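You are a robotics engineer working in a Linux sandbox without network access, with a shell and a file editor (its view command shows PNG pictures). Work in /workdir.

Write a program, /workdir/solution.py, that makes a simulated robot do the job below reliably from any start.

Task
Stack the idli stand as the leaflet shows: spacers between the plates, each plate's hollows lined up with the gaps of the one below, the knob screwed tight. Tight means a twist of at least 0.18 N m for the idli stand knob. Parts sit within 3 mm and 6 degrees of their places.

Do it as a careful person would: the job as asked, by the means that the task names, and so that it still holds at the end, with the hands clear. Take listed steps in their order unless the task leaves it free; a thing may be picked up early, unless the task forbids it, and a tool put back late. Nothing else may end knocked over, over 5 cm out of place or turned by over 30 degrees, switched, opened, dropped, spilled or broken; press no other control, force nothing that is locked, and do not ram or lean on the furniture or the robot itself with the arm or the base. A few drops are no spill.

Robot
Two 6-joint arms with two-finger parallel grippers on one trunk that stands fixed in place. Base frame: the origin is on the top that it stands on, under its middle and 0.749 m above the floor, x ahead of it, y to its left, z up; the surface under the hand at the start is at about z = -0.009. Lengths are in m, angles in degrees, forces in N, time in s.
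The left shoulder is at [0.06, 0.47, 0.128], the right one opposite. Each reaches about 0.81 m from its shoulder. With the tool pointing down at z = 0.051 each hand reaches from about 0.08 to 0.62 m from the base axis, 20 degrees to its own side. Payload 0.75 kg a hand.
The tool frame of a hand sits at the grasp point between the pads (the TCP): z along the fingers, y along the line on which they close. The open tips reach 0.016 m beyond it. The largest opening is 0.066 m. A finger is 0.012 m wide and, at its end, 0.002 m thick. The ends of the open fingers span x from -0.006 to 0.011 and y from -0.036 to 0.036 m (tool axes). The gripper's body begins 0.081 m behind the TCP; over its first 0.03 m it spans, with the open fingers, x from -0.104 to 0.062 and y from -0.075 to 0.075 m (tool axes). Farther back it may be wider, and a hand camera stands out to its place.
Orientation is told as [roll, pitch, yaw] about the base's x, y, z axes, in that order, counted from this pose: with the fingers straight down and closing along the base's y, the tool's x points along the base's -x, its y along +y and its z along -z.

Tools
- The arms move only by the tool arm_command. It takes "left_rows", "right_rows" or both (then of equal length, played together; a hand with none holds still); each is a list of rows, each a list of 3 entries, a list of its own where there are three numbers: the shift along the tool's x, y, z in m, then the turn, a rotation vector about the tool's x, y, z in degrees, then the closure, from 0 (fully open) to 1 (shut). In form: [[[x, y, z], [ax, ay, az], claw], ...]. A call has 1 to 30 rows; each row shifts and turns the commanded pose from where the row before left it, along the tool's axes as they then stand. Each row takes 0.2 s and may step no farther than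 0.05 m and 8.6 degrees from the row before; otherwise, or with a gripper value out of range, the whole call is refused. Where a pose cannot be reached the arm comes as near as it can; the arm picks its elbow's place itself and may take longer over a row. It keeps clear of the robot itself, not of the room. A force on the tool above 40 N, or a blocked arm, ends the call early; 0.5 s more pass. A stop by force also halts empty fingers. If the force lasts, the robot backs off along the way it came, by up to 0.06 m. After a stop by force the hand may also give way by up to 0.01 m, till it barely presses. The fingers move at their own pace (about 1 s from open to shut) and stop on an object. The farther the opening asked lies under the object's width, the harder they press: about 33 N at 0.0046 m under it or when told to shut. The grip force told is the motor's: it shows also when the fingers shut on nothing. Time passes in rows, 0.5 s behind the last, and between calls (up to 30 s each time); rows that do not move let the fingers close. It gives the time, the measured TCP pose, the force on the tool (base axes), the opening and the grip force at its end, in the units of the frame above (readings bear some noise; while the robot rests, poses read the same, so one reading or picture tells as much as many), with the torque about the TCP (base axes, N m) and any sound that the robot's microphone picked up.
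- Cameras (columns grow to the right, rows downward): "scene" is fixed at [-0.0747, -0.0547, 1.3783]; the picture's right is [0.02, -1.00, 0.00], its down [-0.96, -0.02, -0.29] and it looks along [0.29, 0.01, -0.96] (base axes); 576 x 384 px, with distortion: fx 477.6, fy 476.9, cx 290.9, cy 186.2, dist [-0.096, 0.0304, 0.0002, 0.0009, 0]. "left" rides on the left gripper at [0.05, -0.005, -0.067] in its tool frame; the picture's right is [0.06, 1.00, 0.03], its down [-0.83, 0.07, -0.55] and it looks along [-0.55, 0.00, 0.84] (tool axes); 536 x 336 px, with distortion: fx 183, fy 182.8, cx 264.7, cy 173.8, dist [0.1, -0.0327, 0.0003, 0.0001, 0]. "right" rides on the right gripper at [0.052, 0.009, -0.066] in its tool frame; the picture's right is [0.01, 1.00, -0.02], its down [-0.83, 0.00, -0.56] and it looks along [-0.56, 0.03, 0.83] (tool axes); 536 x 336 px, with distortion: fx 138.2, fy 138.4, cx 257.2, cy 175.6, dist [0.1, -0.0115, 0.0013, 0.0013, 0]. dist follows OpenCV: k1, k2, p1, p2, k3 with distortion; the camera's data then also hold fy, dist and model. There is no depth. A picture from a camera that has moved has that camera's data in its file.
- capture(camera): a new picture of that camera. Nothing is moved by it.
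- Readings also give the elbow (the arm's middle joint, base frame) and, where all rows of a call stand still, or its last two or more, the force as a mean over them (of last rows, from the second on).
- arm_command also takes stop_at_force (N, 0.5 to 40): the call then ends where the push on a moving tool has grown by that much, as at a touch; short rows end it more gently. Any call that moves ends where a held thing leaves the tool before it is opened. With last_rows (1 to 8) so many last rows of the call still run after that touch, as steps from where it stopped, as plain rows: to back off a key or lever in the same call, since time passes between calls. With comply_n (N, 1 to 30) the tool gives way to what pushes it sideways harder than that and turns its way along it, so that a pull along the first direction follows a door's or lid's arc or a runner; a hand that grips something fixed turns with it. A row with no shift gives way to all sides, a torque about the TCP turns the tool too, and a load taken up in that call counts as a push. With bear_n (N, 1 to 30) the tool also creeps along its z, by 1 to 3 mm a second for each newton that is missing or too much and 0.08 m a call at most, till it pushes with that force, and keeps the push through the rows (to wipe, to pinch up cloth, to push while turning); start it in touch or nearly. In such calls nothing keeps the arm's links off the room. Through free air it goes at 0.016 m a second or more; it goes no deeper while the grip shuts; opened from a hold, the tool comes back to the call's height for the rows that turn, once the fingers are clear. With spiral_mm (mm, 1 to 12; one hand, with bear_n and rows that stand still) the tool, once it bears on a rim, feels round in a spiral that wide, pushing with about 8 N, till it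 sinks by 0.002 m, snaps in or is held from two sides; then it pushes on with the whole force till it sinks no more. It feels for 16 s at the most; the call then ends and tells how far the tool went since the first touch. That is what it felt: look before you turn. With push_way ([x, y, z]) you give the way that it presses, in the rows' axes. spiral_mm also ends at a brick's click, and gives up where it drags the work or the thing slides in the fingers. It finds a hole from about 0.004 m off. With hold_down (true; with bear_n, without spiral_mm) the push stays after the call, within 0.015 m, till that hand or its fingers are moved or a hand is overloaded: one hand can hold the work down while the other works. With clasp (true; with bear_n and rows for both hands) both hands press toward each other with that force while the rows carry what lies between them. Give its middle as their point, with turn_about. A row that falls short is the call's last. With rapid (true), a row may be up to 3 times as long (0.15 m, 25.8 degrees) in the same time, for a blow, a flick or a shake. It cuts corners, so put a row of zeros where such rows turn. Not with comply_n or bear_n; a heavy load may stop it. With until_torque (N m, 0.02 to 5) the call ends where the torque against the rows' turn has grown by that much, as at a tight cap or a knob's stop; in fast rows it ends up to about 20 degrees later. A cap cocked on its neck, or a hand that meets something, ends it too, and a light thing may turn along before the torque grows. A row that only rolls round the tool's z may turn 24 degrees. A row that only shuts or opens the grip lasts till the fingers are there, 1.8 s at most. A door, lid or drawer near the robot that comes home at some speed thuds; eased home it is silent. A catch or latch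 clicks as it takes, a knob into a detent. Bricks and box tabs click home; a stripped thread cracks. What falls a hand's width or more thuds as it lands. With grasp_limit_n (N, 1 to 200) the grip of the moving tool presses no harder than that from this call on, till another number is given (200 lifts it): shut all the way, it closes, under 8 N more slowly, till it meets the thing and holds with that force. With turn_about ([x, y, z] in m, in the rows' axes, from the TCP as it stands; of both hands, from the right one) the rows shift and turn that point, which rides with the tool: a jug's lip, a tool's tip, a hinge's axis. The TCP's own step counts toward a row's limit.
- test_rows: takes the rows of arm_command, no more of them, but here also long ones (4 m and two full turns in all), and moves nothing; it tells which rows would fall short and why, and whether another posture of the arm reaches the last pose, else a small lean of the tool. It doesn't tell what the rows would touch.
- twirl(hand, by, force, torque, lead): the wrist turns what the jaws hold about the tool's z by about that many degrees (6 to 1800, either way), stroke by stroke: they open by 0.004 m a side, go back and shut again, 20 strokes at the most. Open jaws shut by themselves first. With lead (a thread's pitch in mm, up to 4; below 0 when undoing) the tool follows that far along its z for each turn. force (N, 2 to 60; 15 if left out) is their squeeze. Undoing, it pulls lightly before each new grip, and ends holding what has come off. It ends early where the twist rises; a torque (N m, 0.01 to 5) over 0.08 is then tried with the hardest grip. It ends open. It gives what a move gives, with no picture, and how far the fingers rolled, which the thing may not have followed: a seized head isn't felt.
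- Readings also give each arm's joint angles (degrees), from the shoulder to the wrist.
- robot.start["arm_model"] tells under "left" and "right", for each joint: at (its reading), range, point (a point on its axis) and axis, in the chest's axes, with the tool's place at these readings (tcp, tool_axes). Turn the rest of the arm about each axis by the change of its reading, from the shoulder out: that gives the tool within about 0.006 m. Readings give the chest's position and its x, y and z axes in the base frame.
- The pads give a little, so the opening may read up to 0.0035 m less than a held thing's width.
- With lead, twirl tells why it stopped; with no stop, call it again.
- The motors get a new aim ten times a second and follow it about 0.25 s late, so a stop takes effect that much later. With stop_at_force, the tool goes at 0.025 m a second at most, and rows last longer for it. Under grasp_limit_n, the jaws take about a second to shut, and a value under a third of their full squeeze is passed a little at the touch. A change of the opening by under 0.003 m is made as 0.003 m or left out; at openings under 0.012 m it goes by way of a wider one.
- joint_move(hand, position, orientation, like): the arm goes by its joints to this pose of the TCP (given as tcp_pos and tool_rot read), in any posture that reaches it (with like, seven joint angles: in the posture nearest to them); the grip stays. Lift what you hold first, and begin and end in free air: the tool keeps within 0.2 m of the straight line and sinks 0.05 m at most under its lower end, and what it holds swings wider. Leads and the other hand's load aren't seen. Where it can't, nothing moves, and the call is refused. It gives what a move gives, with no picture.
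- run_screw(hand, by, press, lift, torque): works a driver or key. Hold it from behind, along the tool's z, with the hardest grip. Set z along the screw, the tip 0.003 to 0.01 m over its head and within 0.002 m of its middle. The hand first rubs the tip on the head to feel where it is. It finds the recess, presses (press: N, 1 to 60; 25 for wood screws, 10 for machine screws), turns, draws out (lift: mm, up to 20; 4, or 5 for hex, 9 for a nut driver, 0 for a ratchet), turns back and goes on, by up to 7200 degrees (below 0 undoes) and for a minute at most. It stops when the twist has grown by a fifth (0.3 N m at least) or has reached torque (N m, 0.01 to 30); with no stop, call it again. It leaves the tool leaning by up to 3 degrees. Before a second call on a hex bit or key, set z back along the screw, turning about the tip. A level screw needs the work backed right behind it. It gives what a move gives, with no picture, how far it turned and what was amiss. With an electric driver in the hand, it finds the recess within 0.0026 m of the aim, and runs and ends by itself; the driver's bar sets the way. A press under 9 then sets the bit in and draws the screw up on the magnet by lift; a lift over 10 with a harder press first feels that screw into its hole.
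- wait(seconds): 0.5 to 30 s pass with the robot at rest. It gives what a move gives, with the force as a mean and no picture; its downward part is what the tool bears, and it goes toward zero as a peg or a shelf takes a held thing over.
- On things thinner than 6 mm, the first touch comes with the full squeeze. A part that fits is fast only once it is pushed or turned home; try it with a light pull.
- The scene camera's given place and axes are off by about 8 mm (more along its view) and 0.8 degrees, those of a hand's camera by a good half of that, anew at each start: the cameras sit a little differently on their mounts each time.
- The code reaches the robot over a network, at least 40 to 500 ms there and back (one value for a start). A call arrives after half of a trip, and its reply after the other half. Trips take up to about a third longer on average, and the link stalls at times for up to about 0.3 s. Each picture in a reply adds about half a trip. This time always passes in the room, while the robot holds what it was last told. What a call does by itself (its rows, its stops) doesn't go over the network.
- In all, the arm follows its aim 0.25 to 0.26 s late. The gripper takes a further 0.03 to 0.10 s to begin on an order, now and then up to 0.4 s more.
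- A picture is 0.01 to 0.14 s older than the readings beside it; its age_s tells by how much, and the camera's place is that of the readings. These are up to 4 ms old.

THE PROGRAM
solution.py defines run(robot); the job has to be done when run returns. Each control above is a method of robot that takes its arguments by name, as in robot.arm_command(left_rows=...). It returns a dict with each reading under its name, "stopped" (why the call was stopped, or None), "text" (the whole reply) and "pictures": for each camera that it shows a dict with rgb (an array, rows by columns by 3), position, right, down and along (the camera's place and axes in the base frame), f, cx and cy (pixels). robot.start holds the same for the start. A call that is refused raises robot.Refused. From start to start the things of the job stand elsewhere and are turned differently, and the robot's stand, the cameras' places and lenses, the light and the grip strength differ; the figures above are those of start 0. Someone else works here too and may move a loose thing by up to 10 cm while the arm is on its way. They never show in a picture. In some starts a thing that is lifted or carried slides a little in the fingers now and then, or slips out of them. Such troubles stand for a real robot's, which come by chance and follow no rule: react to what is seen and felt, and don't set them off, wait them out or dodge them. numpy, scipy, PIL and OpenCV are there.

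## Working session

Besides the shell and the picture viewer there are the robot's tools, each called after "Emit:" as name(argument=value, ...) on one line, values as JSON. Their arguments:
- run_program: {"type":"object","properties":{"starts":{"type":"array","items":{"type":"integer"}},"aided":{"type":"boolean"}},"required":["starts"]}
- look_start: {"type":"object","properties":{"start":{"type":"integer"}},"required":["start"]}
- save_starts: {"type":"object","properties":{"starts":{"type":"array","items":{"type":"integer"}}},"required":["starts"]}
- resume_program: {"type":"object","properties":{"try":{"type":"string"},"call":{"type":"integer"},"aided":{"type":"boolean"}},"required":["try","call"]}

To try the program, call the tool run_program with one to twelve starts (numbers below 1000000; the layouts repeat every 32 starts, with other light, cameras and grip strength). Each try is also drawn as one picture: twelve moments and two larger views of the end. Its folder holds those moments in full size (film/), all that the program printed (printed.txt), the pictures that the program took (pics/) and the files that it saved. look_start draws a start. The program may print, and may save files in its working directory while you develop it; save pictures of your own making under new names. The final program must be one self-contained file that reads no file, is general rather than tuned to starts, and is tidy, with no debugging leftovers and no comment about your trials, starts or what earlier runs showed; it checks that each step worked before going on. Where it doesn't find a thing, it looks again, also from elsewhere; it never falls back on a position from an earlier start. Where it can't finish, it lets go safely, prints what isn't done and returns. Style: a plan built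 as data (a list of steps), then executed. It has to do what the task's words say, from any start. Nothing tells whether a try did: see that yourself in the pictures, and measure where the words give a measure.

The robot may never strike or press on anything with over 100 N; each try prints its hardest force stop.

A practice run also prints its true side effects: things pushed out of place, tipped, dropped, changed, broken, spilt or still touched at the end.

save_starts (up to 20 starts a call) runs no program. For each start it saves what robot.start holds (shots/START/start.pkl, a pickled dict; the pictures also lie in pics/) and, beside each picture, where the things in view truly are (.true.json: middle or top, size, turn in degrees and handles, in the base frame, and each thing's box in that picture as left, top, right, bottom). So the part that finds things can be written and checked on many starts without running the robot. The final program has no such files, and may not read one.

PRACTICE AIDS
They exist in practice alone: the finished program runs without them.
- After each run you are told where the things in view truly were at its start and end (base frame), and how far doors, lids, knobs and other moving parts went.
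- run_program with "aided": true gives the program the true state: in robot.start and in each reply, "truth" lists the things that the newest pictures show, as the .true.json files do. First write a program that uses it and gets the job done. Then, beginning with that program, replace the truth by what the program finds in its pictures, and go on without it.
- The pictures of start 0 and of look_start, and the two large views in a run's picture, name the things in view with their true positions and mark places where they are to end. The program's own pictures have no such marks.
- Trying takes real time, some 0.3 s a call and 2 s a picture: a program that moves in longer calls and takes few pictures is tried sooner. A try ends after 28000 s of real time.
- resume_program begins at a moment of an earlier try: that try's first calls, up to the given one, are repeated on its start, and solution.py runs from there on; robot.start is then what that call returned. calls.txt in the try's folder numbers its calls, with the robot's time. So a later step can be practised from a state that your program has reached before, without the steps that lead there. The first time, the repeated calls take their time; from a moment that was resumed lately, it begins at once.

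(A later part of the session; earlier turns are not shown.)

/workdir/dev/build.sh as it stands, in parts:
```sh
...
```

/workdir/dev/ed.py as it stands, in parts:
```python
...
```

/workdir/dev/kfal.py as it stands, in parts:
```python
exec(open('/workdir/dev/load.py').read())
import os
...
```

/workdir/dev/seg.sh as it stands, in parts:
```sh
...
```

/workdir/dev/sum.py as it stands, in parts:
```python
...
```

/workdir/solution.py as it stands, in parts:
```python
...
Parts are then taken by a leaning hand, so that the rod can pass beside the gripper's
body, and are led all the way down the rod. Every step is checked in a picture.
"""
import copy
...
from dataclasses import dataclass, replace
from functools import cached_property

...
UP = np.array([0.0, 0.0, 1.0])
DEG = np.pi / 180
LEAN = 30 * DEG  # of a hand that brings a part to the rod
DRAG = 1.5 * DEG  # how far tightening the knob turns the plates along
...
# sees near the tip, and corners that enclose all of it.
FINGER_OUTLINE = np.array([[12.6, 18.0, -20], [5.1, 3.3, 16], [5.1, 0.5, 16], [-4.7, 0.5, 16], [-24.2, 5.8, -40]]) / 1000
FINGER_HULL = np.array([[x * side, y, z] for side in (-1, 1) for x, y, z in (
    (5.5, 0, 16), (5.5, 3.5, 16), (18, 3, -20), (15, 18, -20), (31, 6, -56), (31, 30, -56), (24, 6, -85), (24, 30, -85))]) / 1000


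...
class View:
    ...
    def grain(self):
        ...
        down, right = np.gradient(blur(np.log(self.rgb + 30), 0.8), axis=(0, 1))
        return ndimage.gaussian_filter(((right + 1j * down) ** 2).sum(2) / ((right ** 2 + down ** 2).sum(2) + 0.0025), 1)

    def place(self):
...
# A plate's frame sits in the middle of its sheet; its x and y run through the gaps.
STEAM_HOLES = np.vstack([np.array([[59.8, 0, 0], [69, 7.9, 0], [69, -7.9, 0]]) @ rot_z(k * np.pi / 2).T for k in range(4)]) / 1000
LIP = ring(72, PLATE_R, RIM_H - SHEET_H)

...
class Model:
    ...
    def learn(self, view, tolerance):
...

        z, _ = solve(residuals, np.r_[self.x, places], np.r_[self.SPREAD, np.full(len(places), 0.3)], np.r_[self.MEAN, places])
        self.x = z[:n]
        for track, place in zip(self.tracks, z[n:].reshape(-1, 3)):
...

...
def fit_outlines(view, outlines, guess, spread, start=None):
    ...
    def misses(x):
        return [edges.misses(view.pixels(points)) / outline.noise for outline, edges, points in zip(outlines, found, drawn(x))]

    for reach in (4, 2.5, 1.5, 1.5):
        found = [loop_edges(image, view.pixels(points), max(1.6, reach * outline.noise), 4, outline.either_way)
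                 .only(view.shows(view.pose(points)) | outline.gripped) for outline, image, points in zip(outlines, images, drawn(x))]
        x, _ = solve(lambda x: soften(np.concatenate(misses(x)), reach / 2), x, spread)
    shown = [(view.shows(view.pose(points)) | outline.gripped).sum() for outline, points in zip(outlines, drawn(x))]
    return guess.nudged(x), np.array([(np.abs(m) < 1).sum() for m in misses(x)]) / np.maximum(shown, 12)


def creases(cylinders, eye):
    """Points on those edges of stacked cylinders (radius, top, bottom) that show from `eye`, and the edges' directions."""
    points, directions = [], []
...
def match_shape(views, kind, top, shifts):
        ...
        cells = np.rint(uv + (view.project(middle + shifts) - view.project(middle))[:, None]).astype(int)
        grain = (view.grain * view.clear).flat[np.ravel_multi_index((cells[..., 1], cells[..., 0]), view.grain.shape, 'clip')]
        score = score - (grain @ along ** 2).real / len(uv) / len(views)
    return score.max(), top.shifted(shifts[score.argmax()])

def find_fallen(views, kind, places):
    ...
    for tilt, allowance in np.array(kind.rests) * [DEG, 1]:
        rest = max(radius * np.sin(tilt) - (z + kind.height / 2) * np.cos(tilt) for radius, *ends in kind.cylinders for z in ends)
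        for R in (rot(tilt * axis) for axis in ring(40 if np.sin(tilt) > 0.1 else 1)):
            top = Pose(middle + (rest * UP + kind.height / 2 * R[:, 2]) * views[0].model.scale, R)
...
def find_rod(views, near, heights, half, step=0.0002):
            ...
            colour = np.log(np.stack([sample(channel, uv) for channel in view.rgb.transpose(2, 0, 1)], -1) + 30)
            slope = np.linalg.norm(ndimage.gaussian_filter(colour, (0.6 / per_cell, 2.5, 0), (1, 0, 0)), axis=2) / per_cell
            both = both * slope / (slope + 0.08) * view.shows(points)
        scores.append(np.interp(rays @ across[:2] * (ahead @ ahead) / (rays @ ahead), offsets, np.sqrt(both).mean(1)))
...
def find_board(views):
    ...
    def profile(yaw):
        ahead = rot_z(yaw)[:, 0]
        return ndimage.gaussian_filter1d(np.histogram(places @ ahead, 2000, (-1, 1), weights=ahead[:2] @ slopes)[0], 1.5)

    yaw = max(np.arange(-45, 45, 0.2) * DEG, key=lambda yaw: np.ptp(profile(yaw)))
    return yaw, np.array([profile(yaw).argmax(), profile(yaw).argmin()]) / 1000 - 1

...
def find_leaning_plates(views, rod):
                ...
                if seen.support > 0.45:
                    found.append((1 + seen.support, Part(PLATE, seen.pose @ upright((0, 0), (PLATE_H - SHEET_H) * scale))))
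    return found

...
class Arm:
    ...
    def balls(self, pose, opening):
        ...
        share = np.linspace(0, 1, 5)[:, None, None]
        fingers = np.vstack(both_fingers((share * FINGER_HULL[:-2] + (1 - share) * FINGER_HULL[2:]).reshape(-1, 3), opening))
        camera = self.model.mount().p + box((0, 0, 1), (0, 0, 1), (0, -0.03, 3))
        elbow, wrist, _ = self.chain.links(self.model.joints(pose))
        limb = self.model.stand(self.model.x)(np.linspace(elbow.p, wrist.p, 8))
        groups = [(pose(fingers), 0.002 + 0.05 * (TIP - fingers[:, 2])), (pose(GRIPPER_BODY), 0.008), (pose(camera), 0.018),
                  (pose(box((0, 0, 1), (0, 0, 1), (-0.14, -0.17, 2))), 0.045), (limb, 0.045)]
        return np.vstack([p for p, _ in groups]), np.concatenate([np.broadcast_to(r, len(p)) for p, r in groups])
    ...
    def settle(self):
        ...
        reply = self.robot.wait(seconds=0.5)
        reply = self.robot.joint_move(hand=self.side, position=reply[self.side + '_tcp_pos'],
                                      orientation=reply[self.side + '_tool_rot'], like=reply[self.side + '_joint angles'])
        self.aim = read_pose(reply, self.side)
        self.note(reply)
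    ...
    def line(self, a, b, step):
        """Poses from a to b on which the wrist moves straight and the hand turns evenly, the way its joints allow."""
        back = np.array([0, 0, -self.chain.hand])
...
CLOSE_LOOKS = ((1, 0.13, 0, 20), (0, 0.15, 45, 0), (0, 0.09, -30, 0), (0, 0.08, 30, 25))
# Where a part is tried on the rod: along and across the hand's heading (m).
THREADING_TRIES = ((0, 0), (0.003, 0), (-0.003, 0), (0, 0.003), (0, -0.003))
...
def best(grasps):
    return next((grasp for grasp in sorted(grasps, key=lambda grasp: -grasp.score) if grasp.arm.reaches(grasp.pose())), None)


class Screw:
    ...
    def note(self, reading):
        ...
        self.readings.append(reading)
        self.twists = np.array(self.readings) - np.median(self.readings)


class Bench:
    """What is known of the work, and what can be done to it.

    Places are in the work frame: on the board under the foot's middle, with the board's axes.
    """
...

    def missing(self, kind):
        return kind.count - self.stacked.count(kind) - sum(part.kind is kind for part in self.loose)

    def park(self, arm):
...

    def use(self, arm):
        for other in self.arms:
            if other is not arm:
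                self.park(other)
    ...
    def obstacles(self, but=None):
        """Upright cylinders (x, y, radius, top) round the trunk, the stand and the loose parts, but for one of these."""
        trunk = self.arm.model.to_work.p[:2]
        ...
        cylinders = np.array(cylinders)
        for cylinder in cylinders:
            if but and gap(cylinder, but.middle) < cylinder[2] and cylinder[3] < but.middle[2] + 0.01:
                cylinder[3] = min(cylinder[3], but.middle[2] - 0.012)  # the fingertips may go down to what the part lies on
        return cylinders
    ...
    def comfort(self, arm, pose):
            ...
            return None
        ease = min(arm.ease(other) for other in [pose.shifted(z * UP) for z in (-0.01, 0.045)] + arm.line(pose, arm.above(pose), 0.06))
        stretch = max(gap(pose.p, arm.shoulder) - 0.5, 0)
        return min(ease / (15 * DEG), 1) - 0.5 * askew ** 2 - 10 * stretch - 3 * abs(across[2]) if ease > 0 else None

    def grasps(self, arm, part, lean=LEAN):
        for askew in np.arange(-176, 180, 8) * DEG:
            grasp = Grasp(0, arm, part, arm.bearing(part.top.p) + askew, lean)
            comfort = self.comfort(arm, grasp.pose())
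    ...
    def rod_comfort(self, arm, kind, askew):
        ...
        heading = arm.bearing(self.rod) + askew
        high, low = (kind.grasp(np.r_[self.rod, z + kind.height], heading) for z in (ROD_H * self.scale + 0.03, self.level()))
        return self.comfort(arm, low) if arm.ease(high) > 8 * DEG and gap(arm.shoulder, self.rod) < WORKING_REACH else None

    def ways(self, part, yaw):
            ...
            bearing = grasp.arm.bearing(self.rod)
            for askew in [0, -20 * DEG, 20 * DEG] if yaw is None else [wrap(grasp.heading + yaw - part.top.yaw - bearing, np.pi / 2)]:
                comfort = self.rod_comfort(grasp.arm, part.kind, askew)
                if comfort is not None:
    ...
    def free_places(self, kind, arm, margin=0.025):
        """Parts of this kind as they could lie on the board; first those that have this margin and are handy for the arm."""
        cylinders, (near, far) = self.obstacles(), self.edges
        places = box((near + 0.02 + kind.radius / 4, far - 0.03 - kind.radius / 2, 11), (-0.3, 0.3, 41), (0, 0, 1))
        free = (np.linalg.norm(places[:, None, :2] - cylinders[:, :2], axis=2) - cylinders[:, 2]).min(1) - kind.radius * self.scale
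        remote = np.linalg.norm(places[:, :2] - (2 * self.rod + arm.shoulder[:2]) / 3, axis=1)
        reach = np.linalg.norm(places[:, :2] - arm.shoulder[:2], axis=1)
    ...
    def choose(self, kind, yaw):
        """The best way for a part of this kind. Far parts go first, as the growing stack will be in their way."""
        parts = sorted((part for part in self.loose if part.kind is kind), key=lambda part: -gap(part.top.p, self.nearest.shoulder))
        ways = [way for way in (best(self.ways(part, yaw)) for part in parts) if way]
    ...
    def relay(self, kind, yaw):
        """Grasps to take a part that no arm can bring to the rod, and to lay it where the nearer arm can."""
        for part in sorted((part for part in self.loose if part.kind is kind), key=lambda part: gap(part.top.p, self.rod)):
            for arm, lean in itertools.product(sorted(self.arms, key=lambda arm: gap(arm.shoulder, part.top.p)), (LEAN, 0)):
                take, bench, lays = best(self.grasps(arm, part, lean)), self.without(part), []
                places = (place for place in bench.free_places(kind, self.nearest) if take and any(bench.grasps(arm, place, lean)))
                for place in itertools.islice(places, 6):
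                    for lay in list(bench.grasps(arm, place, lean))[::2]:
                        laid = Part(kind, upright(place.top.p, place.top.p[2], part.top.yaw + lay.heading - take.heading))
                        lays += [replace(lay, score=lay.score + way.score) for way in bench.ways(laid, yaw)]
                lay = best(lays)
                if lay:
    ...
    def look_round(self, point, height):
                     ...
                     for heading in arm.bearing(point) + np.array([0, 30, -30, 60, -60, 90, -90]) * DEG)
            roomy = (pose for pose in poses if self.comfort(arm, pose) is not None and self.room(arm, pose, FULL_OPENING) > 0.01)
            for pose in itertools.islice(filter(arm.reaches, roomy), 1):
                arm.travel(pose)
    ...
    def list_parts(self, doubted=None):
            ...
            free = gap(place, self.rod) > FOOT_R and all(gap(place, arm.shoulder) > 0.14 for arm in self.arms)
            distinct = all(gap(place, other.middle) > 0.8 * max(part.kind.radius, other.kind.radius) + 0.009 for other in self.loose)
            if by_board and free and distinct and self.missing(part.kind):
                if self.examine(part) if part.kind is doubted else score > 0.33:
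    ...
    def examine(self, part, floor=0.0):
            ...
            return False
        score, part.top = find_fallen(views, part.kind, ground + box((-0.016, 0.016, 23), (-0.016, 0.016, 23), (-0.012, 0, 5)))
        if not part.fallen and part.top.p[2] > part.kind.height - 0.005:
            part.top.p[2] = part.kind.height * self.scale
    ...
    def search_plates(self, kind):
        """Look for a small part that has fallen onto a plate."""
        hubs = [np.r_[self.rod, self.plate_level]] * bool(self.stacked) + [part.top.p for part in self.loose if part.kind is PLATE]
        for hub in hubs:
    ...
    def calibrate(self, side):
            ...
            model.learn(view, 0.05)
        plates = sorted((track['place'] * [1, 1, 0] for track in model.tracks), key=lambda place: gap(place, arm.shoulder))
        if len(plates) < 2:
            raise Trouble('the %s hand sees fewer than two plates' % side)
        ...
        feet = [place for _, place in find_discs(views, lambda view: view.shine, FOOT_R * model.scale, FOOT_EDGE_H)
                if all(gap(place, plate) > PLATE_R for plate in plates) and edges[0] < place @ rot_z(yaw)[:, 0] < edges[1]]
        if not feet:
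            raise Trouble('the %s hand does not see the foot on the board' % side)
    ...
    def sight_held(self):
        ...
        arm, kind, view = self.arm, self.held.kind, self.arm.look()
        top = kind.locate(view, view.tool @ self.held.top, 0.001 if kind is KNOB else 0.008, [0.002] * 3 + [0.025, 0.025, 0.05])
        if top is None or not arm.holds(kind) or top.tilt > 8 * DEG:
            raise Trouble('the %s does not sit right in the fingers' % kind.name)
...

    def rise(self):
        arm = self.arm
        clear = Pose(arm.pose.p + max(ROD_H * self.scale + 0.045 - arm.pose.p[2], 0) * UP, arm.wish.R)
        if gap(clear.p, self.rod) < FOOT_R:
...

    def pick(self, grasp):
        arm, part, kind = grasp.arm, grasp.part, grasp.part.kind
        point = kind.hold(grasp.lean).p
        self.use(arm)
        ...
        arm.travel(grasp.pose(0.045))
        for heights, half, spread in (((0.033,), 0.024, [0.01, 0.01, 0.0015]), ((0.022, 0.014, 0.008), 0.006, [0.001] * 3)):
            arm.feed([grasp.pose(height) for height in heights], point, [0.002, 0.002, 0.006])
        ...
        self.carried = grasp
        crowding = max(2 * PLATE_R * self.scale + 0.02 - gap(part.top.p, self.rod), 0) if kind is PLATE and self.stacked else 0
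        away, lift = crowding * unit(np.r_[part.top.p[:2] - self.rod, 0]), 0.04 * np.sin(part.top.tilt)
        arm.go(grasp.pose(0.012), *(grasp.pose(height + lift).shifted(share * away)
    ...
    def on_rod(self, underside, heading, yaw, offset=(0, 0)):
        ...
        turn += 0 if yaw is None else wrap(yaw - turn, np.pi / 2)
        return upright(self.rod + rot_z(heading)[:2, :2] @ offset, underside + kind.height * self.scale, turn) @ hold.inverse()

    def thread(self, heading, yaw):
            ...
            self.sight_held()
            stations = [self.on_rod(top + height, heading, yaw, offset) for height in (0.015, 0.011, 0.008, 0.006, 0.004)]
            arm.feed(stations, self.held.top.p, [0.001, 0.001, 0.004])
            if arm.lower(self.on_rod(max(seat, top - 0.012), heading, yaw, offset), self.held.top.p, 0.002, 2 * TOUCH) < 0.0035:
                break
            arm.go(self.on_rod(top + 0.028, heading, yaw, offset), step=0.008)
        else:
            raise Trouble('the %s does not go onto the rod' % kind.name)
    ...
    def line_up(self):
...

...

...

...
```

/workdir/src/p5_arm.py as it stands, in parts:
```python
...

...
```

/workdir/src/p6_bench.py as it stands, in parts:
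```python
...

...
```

```bash
cd /workdir && python dev/sum.py 037
```

```text
037_start126 relay 0 lineup 0 retry 0
037_start127 relay 0 lineup 1 retry 0
      ! TROUBLE in pick the plate does not lie as it was seen
      ! AT [ -45. -291.   67.] None
      ! LIES []
037_start128 relay 0 lineup 1 retry 0
037_start129 relay 0 lineup 0 retry 0
037_start130 relay 0 lineup 0 retry 0
037_start132 relay 0 lineup 0 retry 0
```

```bash
cd /workdir && cat > dev/slide.py <<'E'
exec(open('/workdir/dev/load.py').read())
for d in sorted(sum((glob.glob('/workdir/runs/%s_*/log.pkl'%a) for a in sys.argv[1:]),[])):
    run=d.split('/')[-2]; st,P,M=load(run)
    f=next(t for t in st['truth'] if 'foot' in t['name']); foot=np.array(f['centre']); out=[]
    for e in P:
        if 'sight_top_plate' in e['by'] and 'add/' not in e['by']:
            T=sorted([t for t in e['truth'] if 'plate' in t['name'] and gap(t['centre'],foot)<0.01],key=lambda t:t['centre'][2])
            out.append('%d,%d'%tuple(((np.array(T[-1]['centre'])-foot)[:2]*1000).round()))
            if 'tighten' in e['by'] or 'inspect' in e['by']: out[-1]+=str([int(wrap(t['yaw']-f['yaw'],45)) for t in T]).replace(' ','')
    tw=[m['r'][m['side']+'_ft_torque'][2] for m in M if 'tighten/go' in m['by']]
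    print(run,' '.join(out),'twists',(np.array(tw[-7:-1])-np.median(tw)).round(2))
E
python dev/slide.py 034 036 037; sh dev/seg.sh 037_start127 "TROUBLE" 3 0 160;  grep "list_parts" runs/037_start127/trace.txt | tail -1 | sed -e 's/  */ /g' | cut -c1-200
```

```text
034_start114 0,1 -1,0 -2,2 0,2 -1,1[1,0,0,0] -1,0[-2,-3,-3,-4] twists [0.08 0.16 0.14 0.18 0.23 0.3 ]
034_start117 2,2 1,2 0,1 -1,0 -1,0[1,-1,2,1] -1,-3[-1,-4,-1,-2] twists [-0.04 -0.26 -0.18 -0.07  0.26  0.3 ]
034_start118 1,1 0,0 1,0 0,1 0,1[1,0,1,1] -2,1[-2,-3,-3,-3] twists [0.16 0.18 0.22 0.22 0.26 0.27]
034_start119 0,-1 -2,-1 -2,-1 -2,-1 -2,-1 -2,-1[-1,0,0,-1] -3,-2[-2,-2,-1,-3] twists [0.22 0.22 0.21 0.03 0.32 0.33]
034_start131 0,2 0,2 0,1 0,2 0,1[0,-1,0,-1] 0,-3[-4,-5,-5,-6] twists [0.13 0.18 0.2  0.21 0.27 0.26]
034_start146 0,1 1,1 1,0 1,-1 0,-2[-1,0,0,-2] -2,-2[-2,-1,-1,-4] twists [0.01 0.13 0.14 0.19 0.24 0.27]
036_start120 0,1 1,1 0,0 0,0 0,-1[0,-1,-1,-1] -1,-1[-3,-4,-5,-6] twists [0.11 0.18 0.19 0.21 0.26 0.28]
036_start121 0,-2 0,-1 0,-1 0,-1 0,0[2,2,1,0] -1,0[-1,-2,-3,-4] twists [0.08 0.07 0.11 0.13 0.21 0.29]
036_start122 -1,-1 0,-1 -2,-2 -1,-3 -1,-3[0,1,0,0] -3,-1[-1,-1,-2,-2] twists [0.11 0.16 0.15 0.2  0.24 0.29]
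036_start123 0,0 -1,0 -1,-1 -1,0 -1,0[-1,0,0,0] -1,-1[-3,-2,-3,-3] twists [ 0.25 -0.08 -0.21 -0.19 -0.23  0.27]
036_start124 2,0 2,1 2,0 1,-1 2,1[1,1,0,0] 0,-1[-5,-5,-6,-6] twists [0.1  0.14 0.18 0.2  0.24 0.28]
036_start125 0,0 -1,0 -1,1 0,0 -2,-1[-1,0,0,0] -2,-1[-1,-1,-1,-2] twists [0.08 0.11 0.13 0.18 0.22 0.32]
037_start126 0,1 1,3 0,1 0,1 -1,0[1,2,2,2] 0,-2[-3,-2,-3,-3] twists [0.15 0.16 0.22 0.23 0.24 0.31]
037_start127 -1,2 -1,3 -1,2 -1,2 -1,2 -1,2[0,0,1,2] -2,-1[-3,-2,-2,-2] twists [-0.07 -0.19 -0.21 -0.07  0.24  0.27]
037_start128 1,1 1,1 2,2 1,0 0,1 0,0[2,2,2,2] -2,1[-3,-3,-3,-4] twists [0.17 0.19 0.2  0.22 0.28 0.35]
037_start129 0,2 -1,3 0,2 0,1 -1,1[3,1,2,1] -3,0[1,-2,-1,-2] twists [0.05 0.09 0.14 0.22 0.24 0.29]
037_start130 1,1 0,0 0,-1 0,-2 0,-2[3,2,1,2] -1,-1[1,0,-2,0] twists [0.15 0.16 0.14 0.21 0.28 0.31]
037_start132 0,0 0,1 -1,-1 0,-1 0,0[2,1,3,2] -2,-2[-2,-3,-1,-3] twists [-0.22 -0.14  0.16  0.15  0.25  0.26]
 [pic 81 pick call 413]
 < fit_outlines <[ -28.5 -313.1 24.1] y90.9 t0.4> d[ 13.4 -22.2 -0.7] [0. 0.2 0.3]
 < fit_outlines <[ -28.8 -312.1 24.6] y84.3 t0.2> d[ 13.2 -21.2 -0.2] [0. 0.2 0.3 0.2 0.2 0.3 0.9]
! TROUBLE in pick the plate does not lie as it was seen
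 < list_parts (plate<[ -25.3 -316.1 24.8] y0.8 t0.0>, knob<[ -50.9 -174.7 25.5] y0.0 t0.0>)
```

```bash
cd /workdir && cp -r src old/src_037 && awk 'length>120 {print FILENAME":"FNR":"length}' src/*.py | sed 's/src\///; s/_[a-z]*.py//' | tr '\n' ' '; cat > dev/unused.py <<'E'
import ast,re,glob,collections
s=''.join(open(f).read() for f in sorted(glob.glob('/workdir/src/p*.py'))); t=ast.parse(s)
use=collections.Counter(n.id for n in ast.walk(t) if isinstance(n,ast.Name) and isinstance(n.ctx,ast.Load))+collections.Counter(n.attr for n in ast.walk(t) if isinstance(n,ast.Attribute) and isinstance(n.ctx,ast.Load))
defs={n.name for n in ast.walk(t) if isinstance(n,(ast.FunctionDef,ast.ClassDef))}|{n.id for n in ast.walk(t) if isinstance(n,ast.Name)}|{n.attr for n in ast.walk(t) if isinstance(n,ast.Attribute)}|{(a.asname or a.name) for n in ast.walk(t) if isinstance(n,(ast.Import,ast.ImportFrom)) for a in n.names}
print('unused:',sorted(d for d in defs if not use[d] and not d.startswith('_')))
for f in ast.walk(t):
    if isinstance(f,ast.FunctionDef):
        L={n.id for n in ast.walk(f) if isinstance(n,ast.Name) and isinstance(n.ctx,ast.Load)}
        u=({n.id for n in ast.walk(f) if isinstance(n,ast.Name)}|{a.arg for a in f.args.args})-L-{'_','self'}
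        if u: print(f.name,u)
E
echo; python dev/unused.py
```

```text
p2:5:121 p2:7:129 p2:70:121 p3:4:130 p3:176:127 p4:55:127 p4:59:134 p4:66:123 p4:91:126 p4:100:130 p4:207:123 p4:252:121 p4:280:123 p5:69:125 p5:73:124 p5:101:122 p6:32:125 p6:107:121 p6:120:124 p6:138:135 p6:154:126 p6:155:123 p6:161:134 p6:167:125 p6:170:131 p6:185:132 p6:191:123 p6:192:124 p6:194:131 p6:197:122 p6:229:129 p6:249:133 p6:260:127 p6:267:131 p6:302:123 p6:314:123 p6:361:128 p6:395:124 p6:406:127 p6:471:127 p6:480:122 p6:482:128 p6:543:132 p6:555:123 p6:624:123 
unused: ['run']
```

```bash
cd /workdir && cat > /tmp/e2.py <<'E'
exec(open('/workdir/dev/ed.py').read())
sub(P1, '''body, and are led all the way down the rod. Every step is checked in a picture.
''', '''body, and are led all the way down the rod. Every step is checked by sight or by touch;
after one that went wrong the parts are looked for anew, and fallen ones are set upright.
''')
sub(P1, "DEG = np.pi / 180\n", "DEG, MM = np.pi / 180, 0.001\n")
sub(P2, '''[-24.2, 5.8, -40]]) / 1000''', '''[-24.2, 5.8, -40]]) * MM''')
sub(P2, '''(15, 18, -20), (31, 6, -56), (31, 30, -56), (24, 6, -85), (24, 30, -85))]) / 1000''', '''(15, 18, -20),
    (31, 6, -56), (31, 30, -56), (24, 6, -85), (24, 30, -85))]) * MM''')
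sub(P2, '''        return ndimage.gaussian_filter(((right + 1j * down) ** 2).sum(2) / ((right ** 2 + down ** 2).sum(2) + 0.0025), 1)
''', '''        doubled = (right + 1j * down) ** 2
        return ndimage.gaussian_filter(doubled.sum(2) / (np.abs(doubled).sum(2) + 0.0025), 1)
''')
sub(P3, '''[69, -7.9, 0]]) @ rot_z(k * np.pi / 2).T for k in range(4)]) / 1000''', '''[69, -7.9, 0]]) @ rot_z(k * np.pi / 2).T
                         for k in range(4)]) * MM''')
sub(P3, '''        z, _ = solve(residuals, np.r_[self.x, places], np.r_[self.SPREAD, np.full(len(places), 0.3)], np.r_[self.MEAN, places])
''', '''        spread = np.r_[self.SPREAD, np.full(len(places), 0.3)]
        z, _ = solve(residuals, np.r_[self.x, places], spread, np.r_[self.MEAN, places])
''')
sub(P4, '''        return [edges.misses(view.pixels(points)) / outline.noise for outline, edges, points in zip(outlines, found, drawn(x))]

    for reach in (4, 2.5, 1.5, 1.5):
        found = [loop_edges(image, view.pixels(points), max(1.6, reach * outline.noise), 4, outline.either_way)
                 .only(view.shows(view.pose(points)) | outline.gripped) for outline, image, points in zip(outlines, images, drawn(x))]
        x, _ = solve(lambda x: soften(np.concatenate(misses(x)), reach / 2), x, spread)
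    shown = [(view.shows(view.pose(points)) | outline.gripped).sum() for outline, points in zip(outlines, drawn(x))]
''', '''        return [edges.misses(view.pixels(points)) / outline.noise
                for outline, edges, points in zip(outlines, found, drawn(x))]

    def in_sight(outline, points):
        return view.shows(view.pose(points)) | outline.gripped

    for reach in (4, 2.5, 1.5, 1.5):
        found = [loop_edges(image, view.pixels(points), max(1.6, reach * outline.noise), 4, outline.either_way)
                 .only(in_sight(outline, points)) for outline, image, points in zip(outlines, images, drawn(x))]
        x, _ = solve(lambda x: soften(np.concatenate(misses(x)), reach / 2), x, spread)
    shown = [in_sight(outline, points).sum() for outline, points in zip(outlines, drawn(x))]
''')
sub(P4, '''"""Points on those edges of stacked cylinders (radius, top, bottom) that show from `eye`, and the edges' directions."""''',
        '''"""Points and directions on those edges of stacked cylinders (radius, top, bottom) that show from `eye`."""''')
sub(P4, '''        grain = (view.grain * view.clear).flat[np.ravel_multi_index((cells[..., 1], cells[..., 0]), view.grain.shape, 'clip')]
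        score = score - (grain @ along ** 2).real / len(uv) / len(views)
''', '''        index = np.ravel_multi_index((cells[..., 1], cells[..., 0]), view.grain.shape, 'clip')
        score = score - ((view.grain * view.clear).flat[index] @ along ** 2).real / len(uv) / len(views)
''')
sub(P4, '''np.cos(tilt) for radius, *ends in kind.cylinders''', '''np.cos(tilt)
                   for radius, *ends in kind.cylinders''')
sub(P4, '''            slope = np.linalg.norm(ndimage.gaussian_filter(colour, (0.6 / per_cell, 2.5, 0), (1, 0, 0)), axis=2) / per_cell
''', '''            slopes = ndimage.gaussian_filter(colour, (0.6 / per_cell, 2.5, 0), (1, 0, 0)) / per_cell
            slope = np.linalg.norm(slopes, axis=2)
''')
sub(P4, '''        return ndimage.gaussian_filter1d(np.histogram(places @ ahead, 2000, (-1, 1), weights=ahead[:2] @ slopes)[0], 1.5)
''', '''        rises, _ = np.histogram(places @ ahead, 2000, (-1, 1), weights=ahead[:2] @ slopes)
        return ndimage.gaussian_filter1d(rises, 1.5)
''')
sub(P4, "profile(yaw).argmin()]) / 1000 - 1", "profile(yaw).argmin()]) * MM - 1")
sub(P4, '''                    found.append((1 + seen.support, Part(PLATE, seen.pose @ upright((0, 0), (PLATE_H - SHEET_H) * scale))))
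''', '''                    top = seen.pose @ upright((0, 0), (PLATE_H - SHEET_H) * scale)
                    found.append((1 + seen.support, Part(PLATE, top)))
''')
sub(P5, '''        fingers = np.vstack(both_fingers((share * FINGER_HULL[:-2] + (1 - share) * FINGER_HULL[2:]).reshape(-1, 3), opening))
''', '''        finger = (share * FINGER_HULL[:-2] + (1 - share) * FINGER_HULL[2:]).reshape(-1, 3)
        fingers = np.vstack(both_fingers(finger, opening))
''')
sub(P5, '''(pose(GRIPPER_BODY), 0.008), (pose(camera), 0.018),
                  (pose(box''', '''(pose(GRIPPER_BODY), 0.008),
                  (pose(camera), 0.018), (pose(box''')
sub(P5, '''on which the wrist moves straight and the hand turns evenly, the way its joints allow."""''', '''on which the wrist moves straight and the hand turns the way that its joints allow."""''')
sub(P6, '''    return next((grasp for grasp in sorted(grasps, key=lambda grasp: -grasp.score) if grasp.arm.reaches(grasp.pose())), None)
''', '''    """The grasp with the highest score among those that the robot can reach; None if there is none."""
    ranked = sorted(grasps, key=lambda grasp: -grasp.score)
    return next((grasp for grasp in ranked if grasp.arm.reaches(grasp.pose())), None)
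''')
sub(P6, '''round the trunk, the stand and the loose parts, but for one of these."""''', '''round the trunk, the stand and all loose parts but one."""''')
sub(P6, '''        for cylinder in cylinders:
''', '''        for cylinder in cylinders:  # the fingertips may go down to what that part lies on
''')
sub(P6, '''0.012)  # the fingertips may go down to what the part lies on''', '''0.012)''')
sub(P6, '''        ease = min(arm.ease(other) for other in [pose.shifted(z * UP) for z in (-0.01, 0.045)] + arm.line(pose, arm.above(pose), 0.06))
''', '''        way = [pose.shifted(z * UP) for z in (-0.01, 0.045)] + arm.line(pose, arm.above(pose), 0.06)
        ease = min(arm.ease(other) for other in way)
''')
sub(P6, '''    def grasps(self, arm, part, lean=LEAN):
''', '''    def grasps(self, arm, part, lean=LEAN):
        """Grasps of a part from all sides on which the arm has reach and room."""
''')
sub(P6, '''        high, low = (kind.grasp(np.r_[self.rod, z + kind.height], heading) for z in (ROD_H * self.scale + 0.03, self.level()))
        return self.comfort(arm, low) if arm.ease(high) > 8 * DEG and gap(arm.shoulder, self.rod) < WORKING_REACH else None
''', '''        high = kind.grasp(np.r_[self.rod, ROD_H * self.scale + 0.03 + kind.height], heading)
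        if arm.ease(high) < 8 * DEG or gap(arm.shoulder, self.rod) > WORKING_REACH:
            return None
        return self.comfort(arm, kind.grasp(np.r_[self.rod, self.level() + kind.height], heading))
''')
sub(P6, '''            for askew in [0, -20 * DEG, 20 * DEG] if yaw is None else [wrap(grasp.heading + yaw - part.top.yaw - bearing, np.pi / 2)]:
''', '''            if yaw is None:
                turns = [0, -20 * DEG, 20 * DEG]
            else:
                turns = [wrap(grasp.heading + yaw - part.top.yaw - bearing, np.pi / 2)]
            for askew in turns:
''')
sub(P6, '''"""Parts of this kind as they could lie on the board; first those that have this margin and are handy for the arm."""''',
        '''"""Parts of this kind as they could lie on the board; first those with this margin that suit the arm."""''')
sub(P6, '''        free = (np.linalg.norm(places[:, None, :2] - cylinders[:, :2], axis=2) - cylinders[:, 2]).min(1) - kind.radius * self.scale
''', '''        beside = np.linalg.norm(places[:, None, :2] - cylinders[:, :2], axis=2) - cylinders[:, 2]
        free = beside.min(1) - kind.radius * self.scale
''')
sub(P6, '''    def missing(self, kind):
        return kind.count - self.stacked.count(kind) - sum(part.kind is kind for part in self.loose)
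''', '''    def lying(self, kind):
        return [part for part in self.loose if part.kind is kind]

    def missing(self, kind):
        return kind.count - self.stacked.count(kind) - len(self.lying(kind))
''')
sub(P6, '''sorted((part for part in self.loose if part.kind is kind), key=lambda part: -gap''', '''sorted(self.lying(kind), key=lambda part: -gap''')
sub(P6, '''        for part in sorted((part for part in self.loose if part.kind is kind), key=lambda part: gap(part.top.p, self.rod)):
            for arm, lean in itertools.product(sorted(self.arms, key=lambda arm: gap(arm.shoulder, part.top.p)), (LEAN, 0)):
                take, bench, lays = best(self.grasps(arm, part, lean)), self.without(part), []
                places = (place for place in bench.free_places(kind, self.nearest) if take and any(bench.grasps(arm, place, lean)))
                for place in itertools.islice(places, 6):
                    for lay in list(bench.grasps(arm, place, lean))[::2]:
                        laid = Part(kind, upright(place.top.p, place.top.p[2], part.top.yaw + lay.heading - take.heading))
                        lays += [replace(lay, score=lay.score + way.score) for way in bench.ways(laid, yaw)]
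''', '''        for part in sorted(self.lying(kind), key=lambda part: gap(part.top.p, self.rod)):
            arms = sorted(self.arms, key=lambda arm: gap(arm.shoulder, part.top.p))
            for arm, lean in itertools.product(arms, (LEAN, 0)):
                take, bench, lays = best(self.grasps(arm, part, lean)), self.without(part), []
                if take is None:
                    continue
                by_place = (list(bench.grasps(arm, place, lean)) for place in bench.free_places(kind, self.nearest))
                for grasps in itertools.islice(filter(None, by_place), 6):
                    for lay in grasps[::2]:
                        laid = Part(kind, lay.part.top @ upright((0, 0), 0, part.top.yaw + lay.heading - take.heading))
                        lays += [replace(lay, score=lay.score + way.score) for way in bench.ways(laid, yaw)]
''')
sub(P6, '''            roomy = (pose for pose in poses if self.comfort''', '''            roomy = (pose for pose in poses
                     if self.comfort''')
sub(P6, '''other.kind.radius) + 0.009 for other in self.loose)''', '''other.kind.radius) + 0.009
                           for other in self.loose)''')
sub(P6, '''        score, part.top = find_fallen(views, part.kind, ground + box((-0.016, 0.016, 23), (-0.016, 0.016, 23), (-0.012, 0, 5)))
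''', '''        places = ground + box((-0.016, 0.016, 23), (-0.016, 0.016, 23), (-0.012, 0, 5))
        score, part.top = find_fallen(views, part.kind, places)
''')
sub(P6, '''[part.top.p for part in self.loose if part.kind is PLATE]''', '''[part.top.p for part in self.lying(PLATE)]''')
sub(P6, '''        plates = sorted((track['place'] * [1, 1, 0] for track in model.tracks), key=lambda place: gap(place, arm.shoulder))
''', '''        plates = [track['place'] * [1, 1, 0] for track in model.tracks]
        plates.sort(key=lambda place: gap(place, arm.shoulder))
''')
sub(P6, '''for plate in plates) and edges[0]''', '''for plate in plates)
                and edges[0]''')
sub(P6, '''        top = kind.locate(view, view.tool @ self.held.top, 0.001 if kind is KNOB else 0.008, [0.002] * 3 + [0.025, 0.025, 0.05])
''', '''        half = 0.001 if kind is KNOB else 0.008
        top = kind.locate(view, view.tool @ self.held.top, half, [0.002] * 3 + [0.025, 0.025, 0.05])
''')
sub(P6, '''    def pick(self, grasp):
''', '''    def pick(self, grasp):
        """Go down on a part, measuring it on the way, and lift it clear of the stacked plates."""
''')
sub(P6, '''in (((0.033,), 0.024, [0.01, 0.01, 0.0015]), ((0.022, 0.014, 0.008), 0.006, [0.001] * 3)):''', '''in APPROACH:''')
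sub(P6, '''# Where a part is tried on the rod''', '''# The way down to a part: heights to pass before a look, how widely the part is sought, how unsure its place is (m).
APPROACH = (((0.033,), 0.024, [0.01, 0.01, 0.0015]), ((0.022, 0.014, 0.008), 0.006, [0.001, 0.001, 0.001]))
# Where a part is tried on the rod''')
sub(P6, '''        crowding = max(2 * PLATE_R * self.scale + 0.02 - gap(part.top.p, self.rod), 0) if kind is PLATE and self.stacked else 0
''', '''        overlap = 2 * PLATE_R * self.scale - gap(part.top.p, self.rod)
        crowding = max(overlap + 0.02, 0) if kind is PLATE and self.stacked else 0
''')
sub(P6, '''        return upright(self.rod + rot_z(heading)[:2, :2] @ offset, underside + kind.height * self.scale, turn) @ hold.inverse()
''', '''        axis = self.rod + rot_z(heading)[:2, :2] @ offset
        return upright(axis, underside + kind.height * self.scale, turn) @ hold.inverse()
''')
sub(P6, '''            stations = [self.on_rod(top + height, heading, yaw, offset) for height in (0.015, 0.011, 0.008, 0.006, 0.004)]
            arm.feed(stations, self.held.top.p, [0.001, 0.001, 0.004])
            if arm.lower(self.on_rod(max(seat, top - 0.012), heading, yaw, offset), self.held.top.p, 0.002, 2 * TOUCH) < 0.0035:
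                break
            arm.go(self.on_rod(top + 0.028, heading, yaw, offset), step=0.008)
''', '''            at, point = partial(self.on_rod, heading=heading, yaw=yaw, offset=offset), self.held.top.p
            arm.feed([at(top + height) for height in (0.015, 0.011, 0.008, 0.006, 0.004)], point, [0.001, 0.001, 0.004])
            if arm.lower(at(max(seat, top - 0.012)), point, 0.002, 2 * TOUCH) < 0.0035:
                break
            arm.go(at(top + 0.028), step=0.008)
''')
sub(P6, '''arm.lower(self.on_rod(seat + LET_GO, heading, yaw, offset), self.held.top.p, 0.012''', '''arm.lower(at(seat + LET_GO), point, 0.012''')
sub(P1, 'from functools import cached_property', 'from functools import cached_property, partial')
sub(P6, '''            self.arm.feed([self.on_rod(underside + 0.005, heading, turn) for turn in turns], self.held.top.p, [0.002, 0.002, 0.004])
''', '''            stations = [self.on_rod(underside + 0.005, heading, turn) for turn in turns]
            self.arm.feed(stations, self.held.top.p, [0.002, 0.002, 0.004])
''')
sub(P6, '''        lean = max(np.arange(9) * DEG, key=lambda lean: min(arm.ease(tool_pose(self.rod, highest, middle, lean)), 7 * DEG))
''', '''        leans = np.arange(9) * DEG  # a far knob is within easy reach only for a hand that leans a little
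        lean = max(leans, key=lambda lean: min(arm.ease(tool_pose(self.rod, highest, middle, lean)), 7 * DEG))
''')
sub(P6, '''    print('Not done: ' + ', '.join(name for name, _, _ in plan) if plan else 'The stand is stacked and its knob is tight.')''',
'''    if plan:
        print('Not done: ' + ', '.join(name for name, _, _ in plan))
    else:
        print('The stand is stacked and its knob is tight.')''')
sub(P6, '''    def rise(self):
''', '''    def rise(self):
        """Lift the hand straight up, over the rod's top."""
''')
sub(P6, '''    def use(self, arm):
''', '''    def use(self, arm):
        """Make this the working arm, with the other one out of its way."""
''')
E
python /tmp/e2.py && awk 'length>120 {print FILENAME":"FNR":"length}' src/*.py; python dev/unused.py; sh dev/build.sh final; python dev/plansim.py 1 5 7 18 25 | cut -c1-150; grep -n "#" solution.py | grep -v -- "# ---" | cut -c1-170
```

```text
src/p5_arm.py:102:122
unused: ['run']
1670 solution.py
 5 L0.61 R0.44 Pr2.2 Sr3.2 Pr3.8 Sr3.0 Pr3.8 Sr3.6 [l -2,30>-6,18 1.8 5.0] Pr3.1 Kr3.8 18s
 7 L0.59 R0.48 Pr1.2 Sr2.3 Pr3.8 Sr1.7 Pr3.9 Sr3.8 [l -1,32>-6,18 1.8 3.9] Pr2.1 Kr3.8 16s
18 L0.69 R0.36 Pr2.0 Sr3.5 Pr3.4 Sr3.0 Pr3.6 Sr3.3 Pr2.3 Kr2.3 2s
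25 L0.62 R0.47 Pr1.9 Sr2.7 Pr3.8 Sr1.9 Pr3.8 Sr3.8 [l -3,32>-6,19 1.8 4.1] Pr2.3 Kr3.8 15s
18:# Shapes of the parts at scale 1 (m). The scale itself is measured in each run.
28:# The gripper (m): its opening, the fingertips' place along the tool's z, and that of the pads' middle.
31:JOINT_STIFFNESS = 265, 227  # of shoulder and elbow (N m per rad)
33:TRAVEL = 0.25  # height over the board (m) at which a hand and its load clear the rod
34:LET_GO = 0.002  # height over its seat (m) at which a part is let go
35:TOUCH = 6.5  # downward push (N) that the joints' friction alone does not explain
36:PRESS, TWIST = 18, 0.24  # push that keeps the stand from spinning (N), twist given to the knob (N m)
40:LEAN = 30 * DEG  # of a hand that brings a part to the rod
41:DRAG = 1.5 * DEG  # how far tightening the knob turns the plates along
193:# One finger in tool axes, counted from its pad: the outline that the hand camera
194:# sees near the tip, and corners that enclose all of it.
386:# A plate's frame sits in the middle of its sheet; its x and y run through the gaps.
400:    support: float = 0  # the share of its holes and rim that is found
719:    neck: float  # radius where the fingers take it
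720:    depth: float  # how far under its top the pads' middle lies
722:    cylinders: tuple = ()  # a small part's shape: radius, top and bottom of each, counted from its top
723:    rests: tuple = ()  # the tilts at which it can lie (degrees), each with a factor for how faint its edges then are
1014:# Places on the table that a hand looks at: distance from its shoulder (m), and degrees toward the other arm.
1016:# Close looks at plates: which plate (0 is the nearest), the hand's height (m), its heading and lean (degrees).
1018:# The way down to a part: heights to pass before a look, how widely the part is sought, how unsure its place is (m).
1020:# Where a part is tried on the rod: along and across the hand's heading (m).
1022:WORKING_REACH = 0.59  # an arm works on the rod only within this distance (m) of its shoulder
1023:# How the hand may lean against the axis of a part that has fallen (degrees); a plate allows only the first five.
1025:ATTEMPTS = 6  # of each step
1026:SWEEP, STROKES = 132, 16  # how far the wrist turns to either side in a stroke (degrees), and how often at most
1083:        self.held = None  # a Part with its top in the tool's axes
1084:        self.carried = None  # the Grasp of a part that has left the table and has no new place yet
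1086:        self.wanted_yaws = {}  # by place in the stack
1137:        for cylinder in cylinders:  # the fingertips may go down to what that part lies on
1597:        leans = np.arange(9) * DEG  # a far knob is within easy reach only for a hand that leans a little
```

```bash
cd /workdir && sed -n 102p src/p5_arm.py; cat > dev/tw.py <<'E'
exec(open('/workdir/dev/load.py').read())
for d in sorted(sum((glob.glob('/workdir/runs/%s_*/log.pkl'%a) for a in sys.argv[1:]),[])):
    run=d.split('/')[-2]; st,P,M=load(run); T=[m for m in M if 'tighten' in m['by']]; R=[];A=[]
    for a,b in zip(T,T[1:]):
        t=rotvec(a['aim'][1].T@b['aim'][1])[2]/DEG
        if 'tighten/go' in b['by'] and 'tighten/go' in a['by'] and 4<t<26: R.append(b['r'][b['side']+'_ft_torque'][2]); A.append(t)
    R=np.array(R)-np.median(R); A=np.cumsum(A); free=A<A[-1]-90
    L=open(d.replace('log.pkl','trace.txt')).read().split('\n'); last=[l for l in L if 'fit_outlines' in l][-1]
    print(run,'turned %d free max %.2f n>.15: %d'%(A[-1],R[free].max(),(R[free]>.15).sum()),'end',R[-3:].round(2),'inspect',last[last.index(' d['):])
E
python dev/tw.py 034 036 037
```

```text
                                      orientation=reply[self.side + '_tool_rot'], like=reply[self.side + '_joint angles'])
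034_start114 turned 2087 free max 0.04 n>.15: 0 end [0.17 0.22 0.29] inspect  d[ 0.  -0.3  0.5] [1.]
034_start117 turned 1860 free max 0.05 n>.15: 0 end [0.22 0.25 0.29] inspect  d[ 0.4 -0.2  0.3] [0.9]
034_start118 turned 1902 free max 0.07 n>.15: 0 end [0.22 0.26 0.27] inspect  d[ 0.  -0.4 -0.3] [1.]
034_start119 turned 2159 free max 0.04 n>.15: 0 end [0.02 0.31 0.32] inspect  d[ 0.3 -0.6  0.7] [1.]
034_start131 turned 1967 free max 0.06 n>.15: 0 end [0.2  0.26 0.25] inspect  d[-0.3  0.4  0.1] [1.]
034_start146 turned 2076 free max 0.05 n>.15: 0 end [0.19 0.24 0.27] inspect  d[-0.3 -0.   0.6] [1.]
036_start120 turned 2268 free max 0.06 n>.15: 0 end [0.2  0.25 0.27] inspect  d[-0.5 -0.3  0.2] [1.]
036_start121 turned 2555 free max 0.05 n>.15: 0 end [0.12 0.2  0.28] inspect  d[ 0.3 -0.5  0.4] [0.9]
036_start122 turned 1961 free max 0.04 n>.15: 0 end [0.19 0.23 0.28] inspect  d[-0.1 -0.6  0.6] [0.9]
036_start123 turned 1853 free max 0.05 n>.15: 0 end [0.19 0.24 0.26] inspect  d[ 0.2 -0.9  0.6] [1.]
036_start124 turned 2520 free max 0.06 n>.15: 0 end [0.19 0.22 0.26] inspect  d[-0.3 -0.6  0.5] [0.9]
036_start125 turned 1907 free max 0.03 n>.15: 0 end [0.17 0.21 0.31] inspect  d[-0.3  0.1  1.2] [1.]
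037_start126 turned 2292 free max 0.06 n>.15: 0 end [0.22 0.23 0.3 ] inspect  d[-0.4 -0.   0.2] [1.]
037_start127 turned 1859 free max 0.05 n>.15: 0 end [0.16 0.23 0.26] inspect  d[ 0.5 -0.4  0.8] [1.]
037_start128 turned 2327 free max 0.05 n>.15: 0 end [0.21 0.27 0.34] inspect  d[-0.1  0.  -0.4] [1.]
037_start129 turned 2249 free max 0.04 n>.15: 0 end [0.21 0.23 0.28] inspect  d[-0.1 -0.2  0.3] [1.]
037_start130 turned 1949 free max 0.05 n>.15: 0 end [0.2  0.27 0.3 ] inspect  d[-0.2 -0.3  0.1] [0.8]
037_start132 turned 2400 free max 0.04 n>.15: 0 end [0.14 0.24 0.25] inspect  d[-0.2 -0.   1.1] [1.]
```

```bash
cd /workdir && cat > /tmp/e3.py <<'E'
exec(open('/workdir/dev/ed.py').read())
sub(P5, '''        reply = self.robot.joint_move(hand=self.side, position=reply[self.side + '_tcp_pos'],
                                      orientation=reply[self.side + '_tool_rot'], like=reply[self.side + '_joint angles'])
''', '''        place, turn, joints = (reply[self.side + name] for name in ('_tcp_pos', '_tool_rot', '_joint angles'))
        reply = self.robot.joint_move(hand=self.side, position=place, orientation=turn, like=joints)
''')
sub(P6, '''        self.twists = np.array(self.readings) - np.median(self.readings)
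''', '''        self.twists = np.array(self.readings) - np.median(self.readings)

    def doubt(self):
        """Keep only the readings of free running, so that the knob has to prove tight anew."""
        self.readings = [reading for reading, twist in zip(self.readings, self.twists) if twist < 0.1]
        self.twists = np.zeros(1)
''')
sub(P6, '''        turn, lead = 0, arm.wish.p - arm.pose.p + 0.003 * UP
''', '''        turn, lead = 0, arm.wish.p - arm.pose.p + 0.003 * UP
        screw.doubt()
''')
sub(P6, '''        if not screw.tight or screw.turned < 720:
            raise Trouble('the knob does not run down and get tight')
''', '''        if not screw.tight:
            raise Trouble('the knob does not get tight')
        self.inspect()
''')
sub(P6, "seat.p[2] + 0.004:", "seat.p[2] + 0.003:")
sub(P6, ''', ('tighten the knob', Bench.tighten, []),
                   ('inspect the stand', Bench.inspect, [])]''', ''', ('tighten the knob', Bench.tighten, [])]''')
E
python /tmp/e3.py && awk 'length>120 {print FILENAME":"FNR":"length}' src/*.py; python dev/unused.py; sh dev/build.sh final; grep -c "open(\|pickle\|truth" solution.py; grep -n "pickle\|truth\|[^.]open(" solution.py; tail -45 solution.py
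```

```text
unused: ['run']
1676 solution.py
5
963:    def open(self, width):
    def inspect(self):
        """See that the top plate is still in its place and that the knob sits down on it."""
        self.sight_top_plate()
        arm, seat = self.arm, upright(self.rod, self.level())
        arm.travel(KNOB.grasp(seat.p + 0.035 * UP, arm.bearing(self.rod)))
        top = fit_part(arm.look(), KNOB.outlines, seat, [0.0007, 0.0007, 0.006] + [0.005] * 3)
        if top is None or top.p[2] > seat.p[2] + 0.003:
            raise Trouble('the knob does not show screwed down on the top plate')


def make_plan():
    """The steps of the job: what each is called, the method that does it, and its arguments."""
    plan = [('calibrate the %s arm' % side, Bench.calibrate, [side]) for side in ('left', 'right')]
    for place, kind in enumerate([PLATE, SPACER, PLATE, SPACER, PLATE, SPACER, PLATE]):
        name = '%s %d' % (kind.name, place // 2 + 1)
        plan.append(('stack ' + name, Bench.add, [kind, place]))
        if kind is PLATE:
            plan.append(('line up ' + name, Bench.line_up, []))
    return plan + [('put the knob on', Bench.add, [KNOB, 7]), ('tighten the knob', Bench.tighten, [])]


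def attempt(robot, name, action, *arguments):
    try:
        action(*arguments)
    except (Trouble, robot.Refused) as trouble:
        print('%s: %s' % (name, trouble))
        return False
    return True


def run(robot):
    bench, plan, failures = Bench(robot), make_plan(), 0
    while plan and failures < ATTEMPTS:
        name, action, arguments = plan[0]
        if attempt(robot, name, action, bench, *arguments):
            plan, failures = plan[1:], 0
        elif any(attempt(robot, 'let go', bench.make_safe) for _ in range(3)):
            failures += 1
        else:
            break
    attempt(robot, 'clear the hand', bench.park, bench.arm)
    if plan:
        print('Not done: ' + ', '.join(name for name, _, _ in plan))
    else:
        print('The stand is stacked and its knob is tight.')
```

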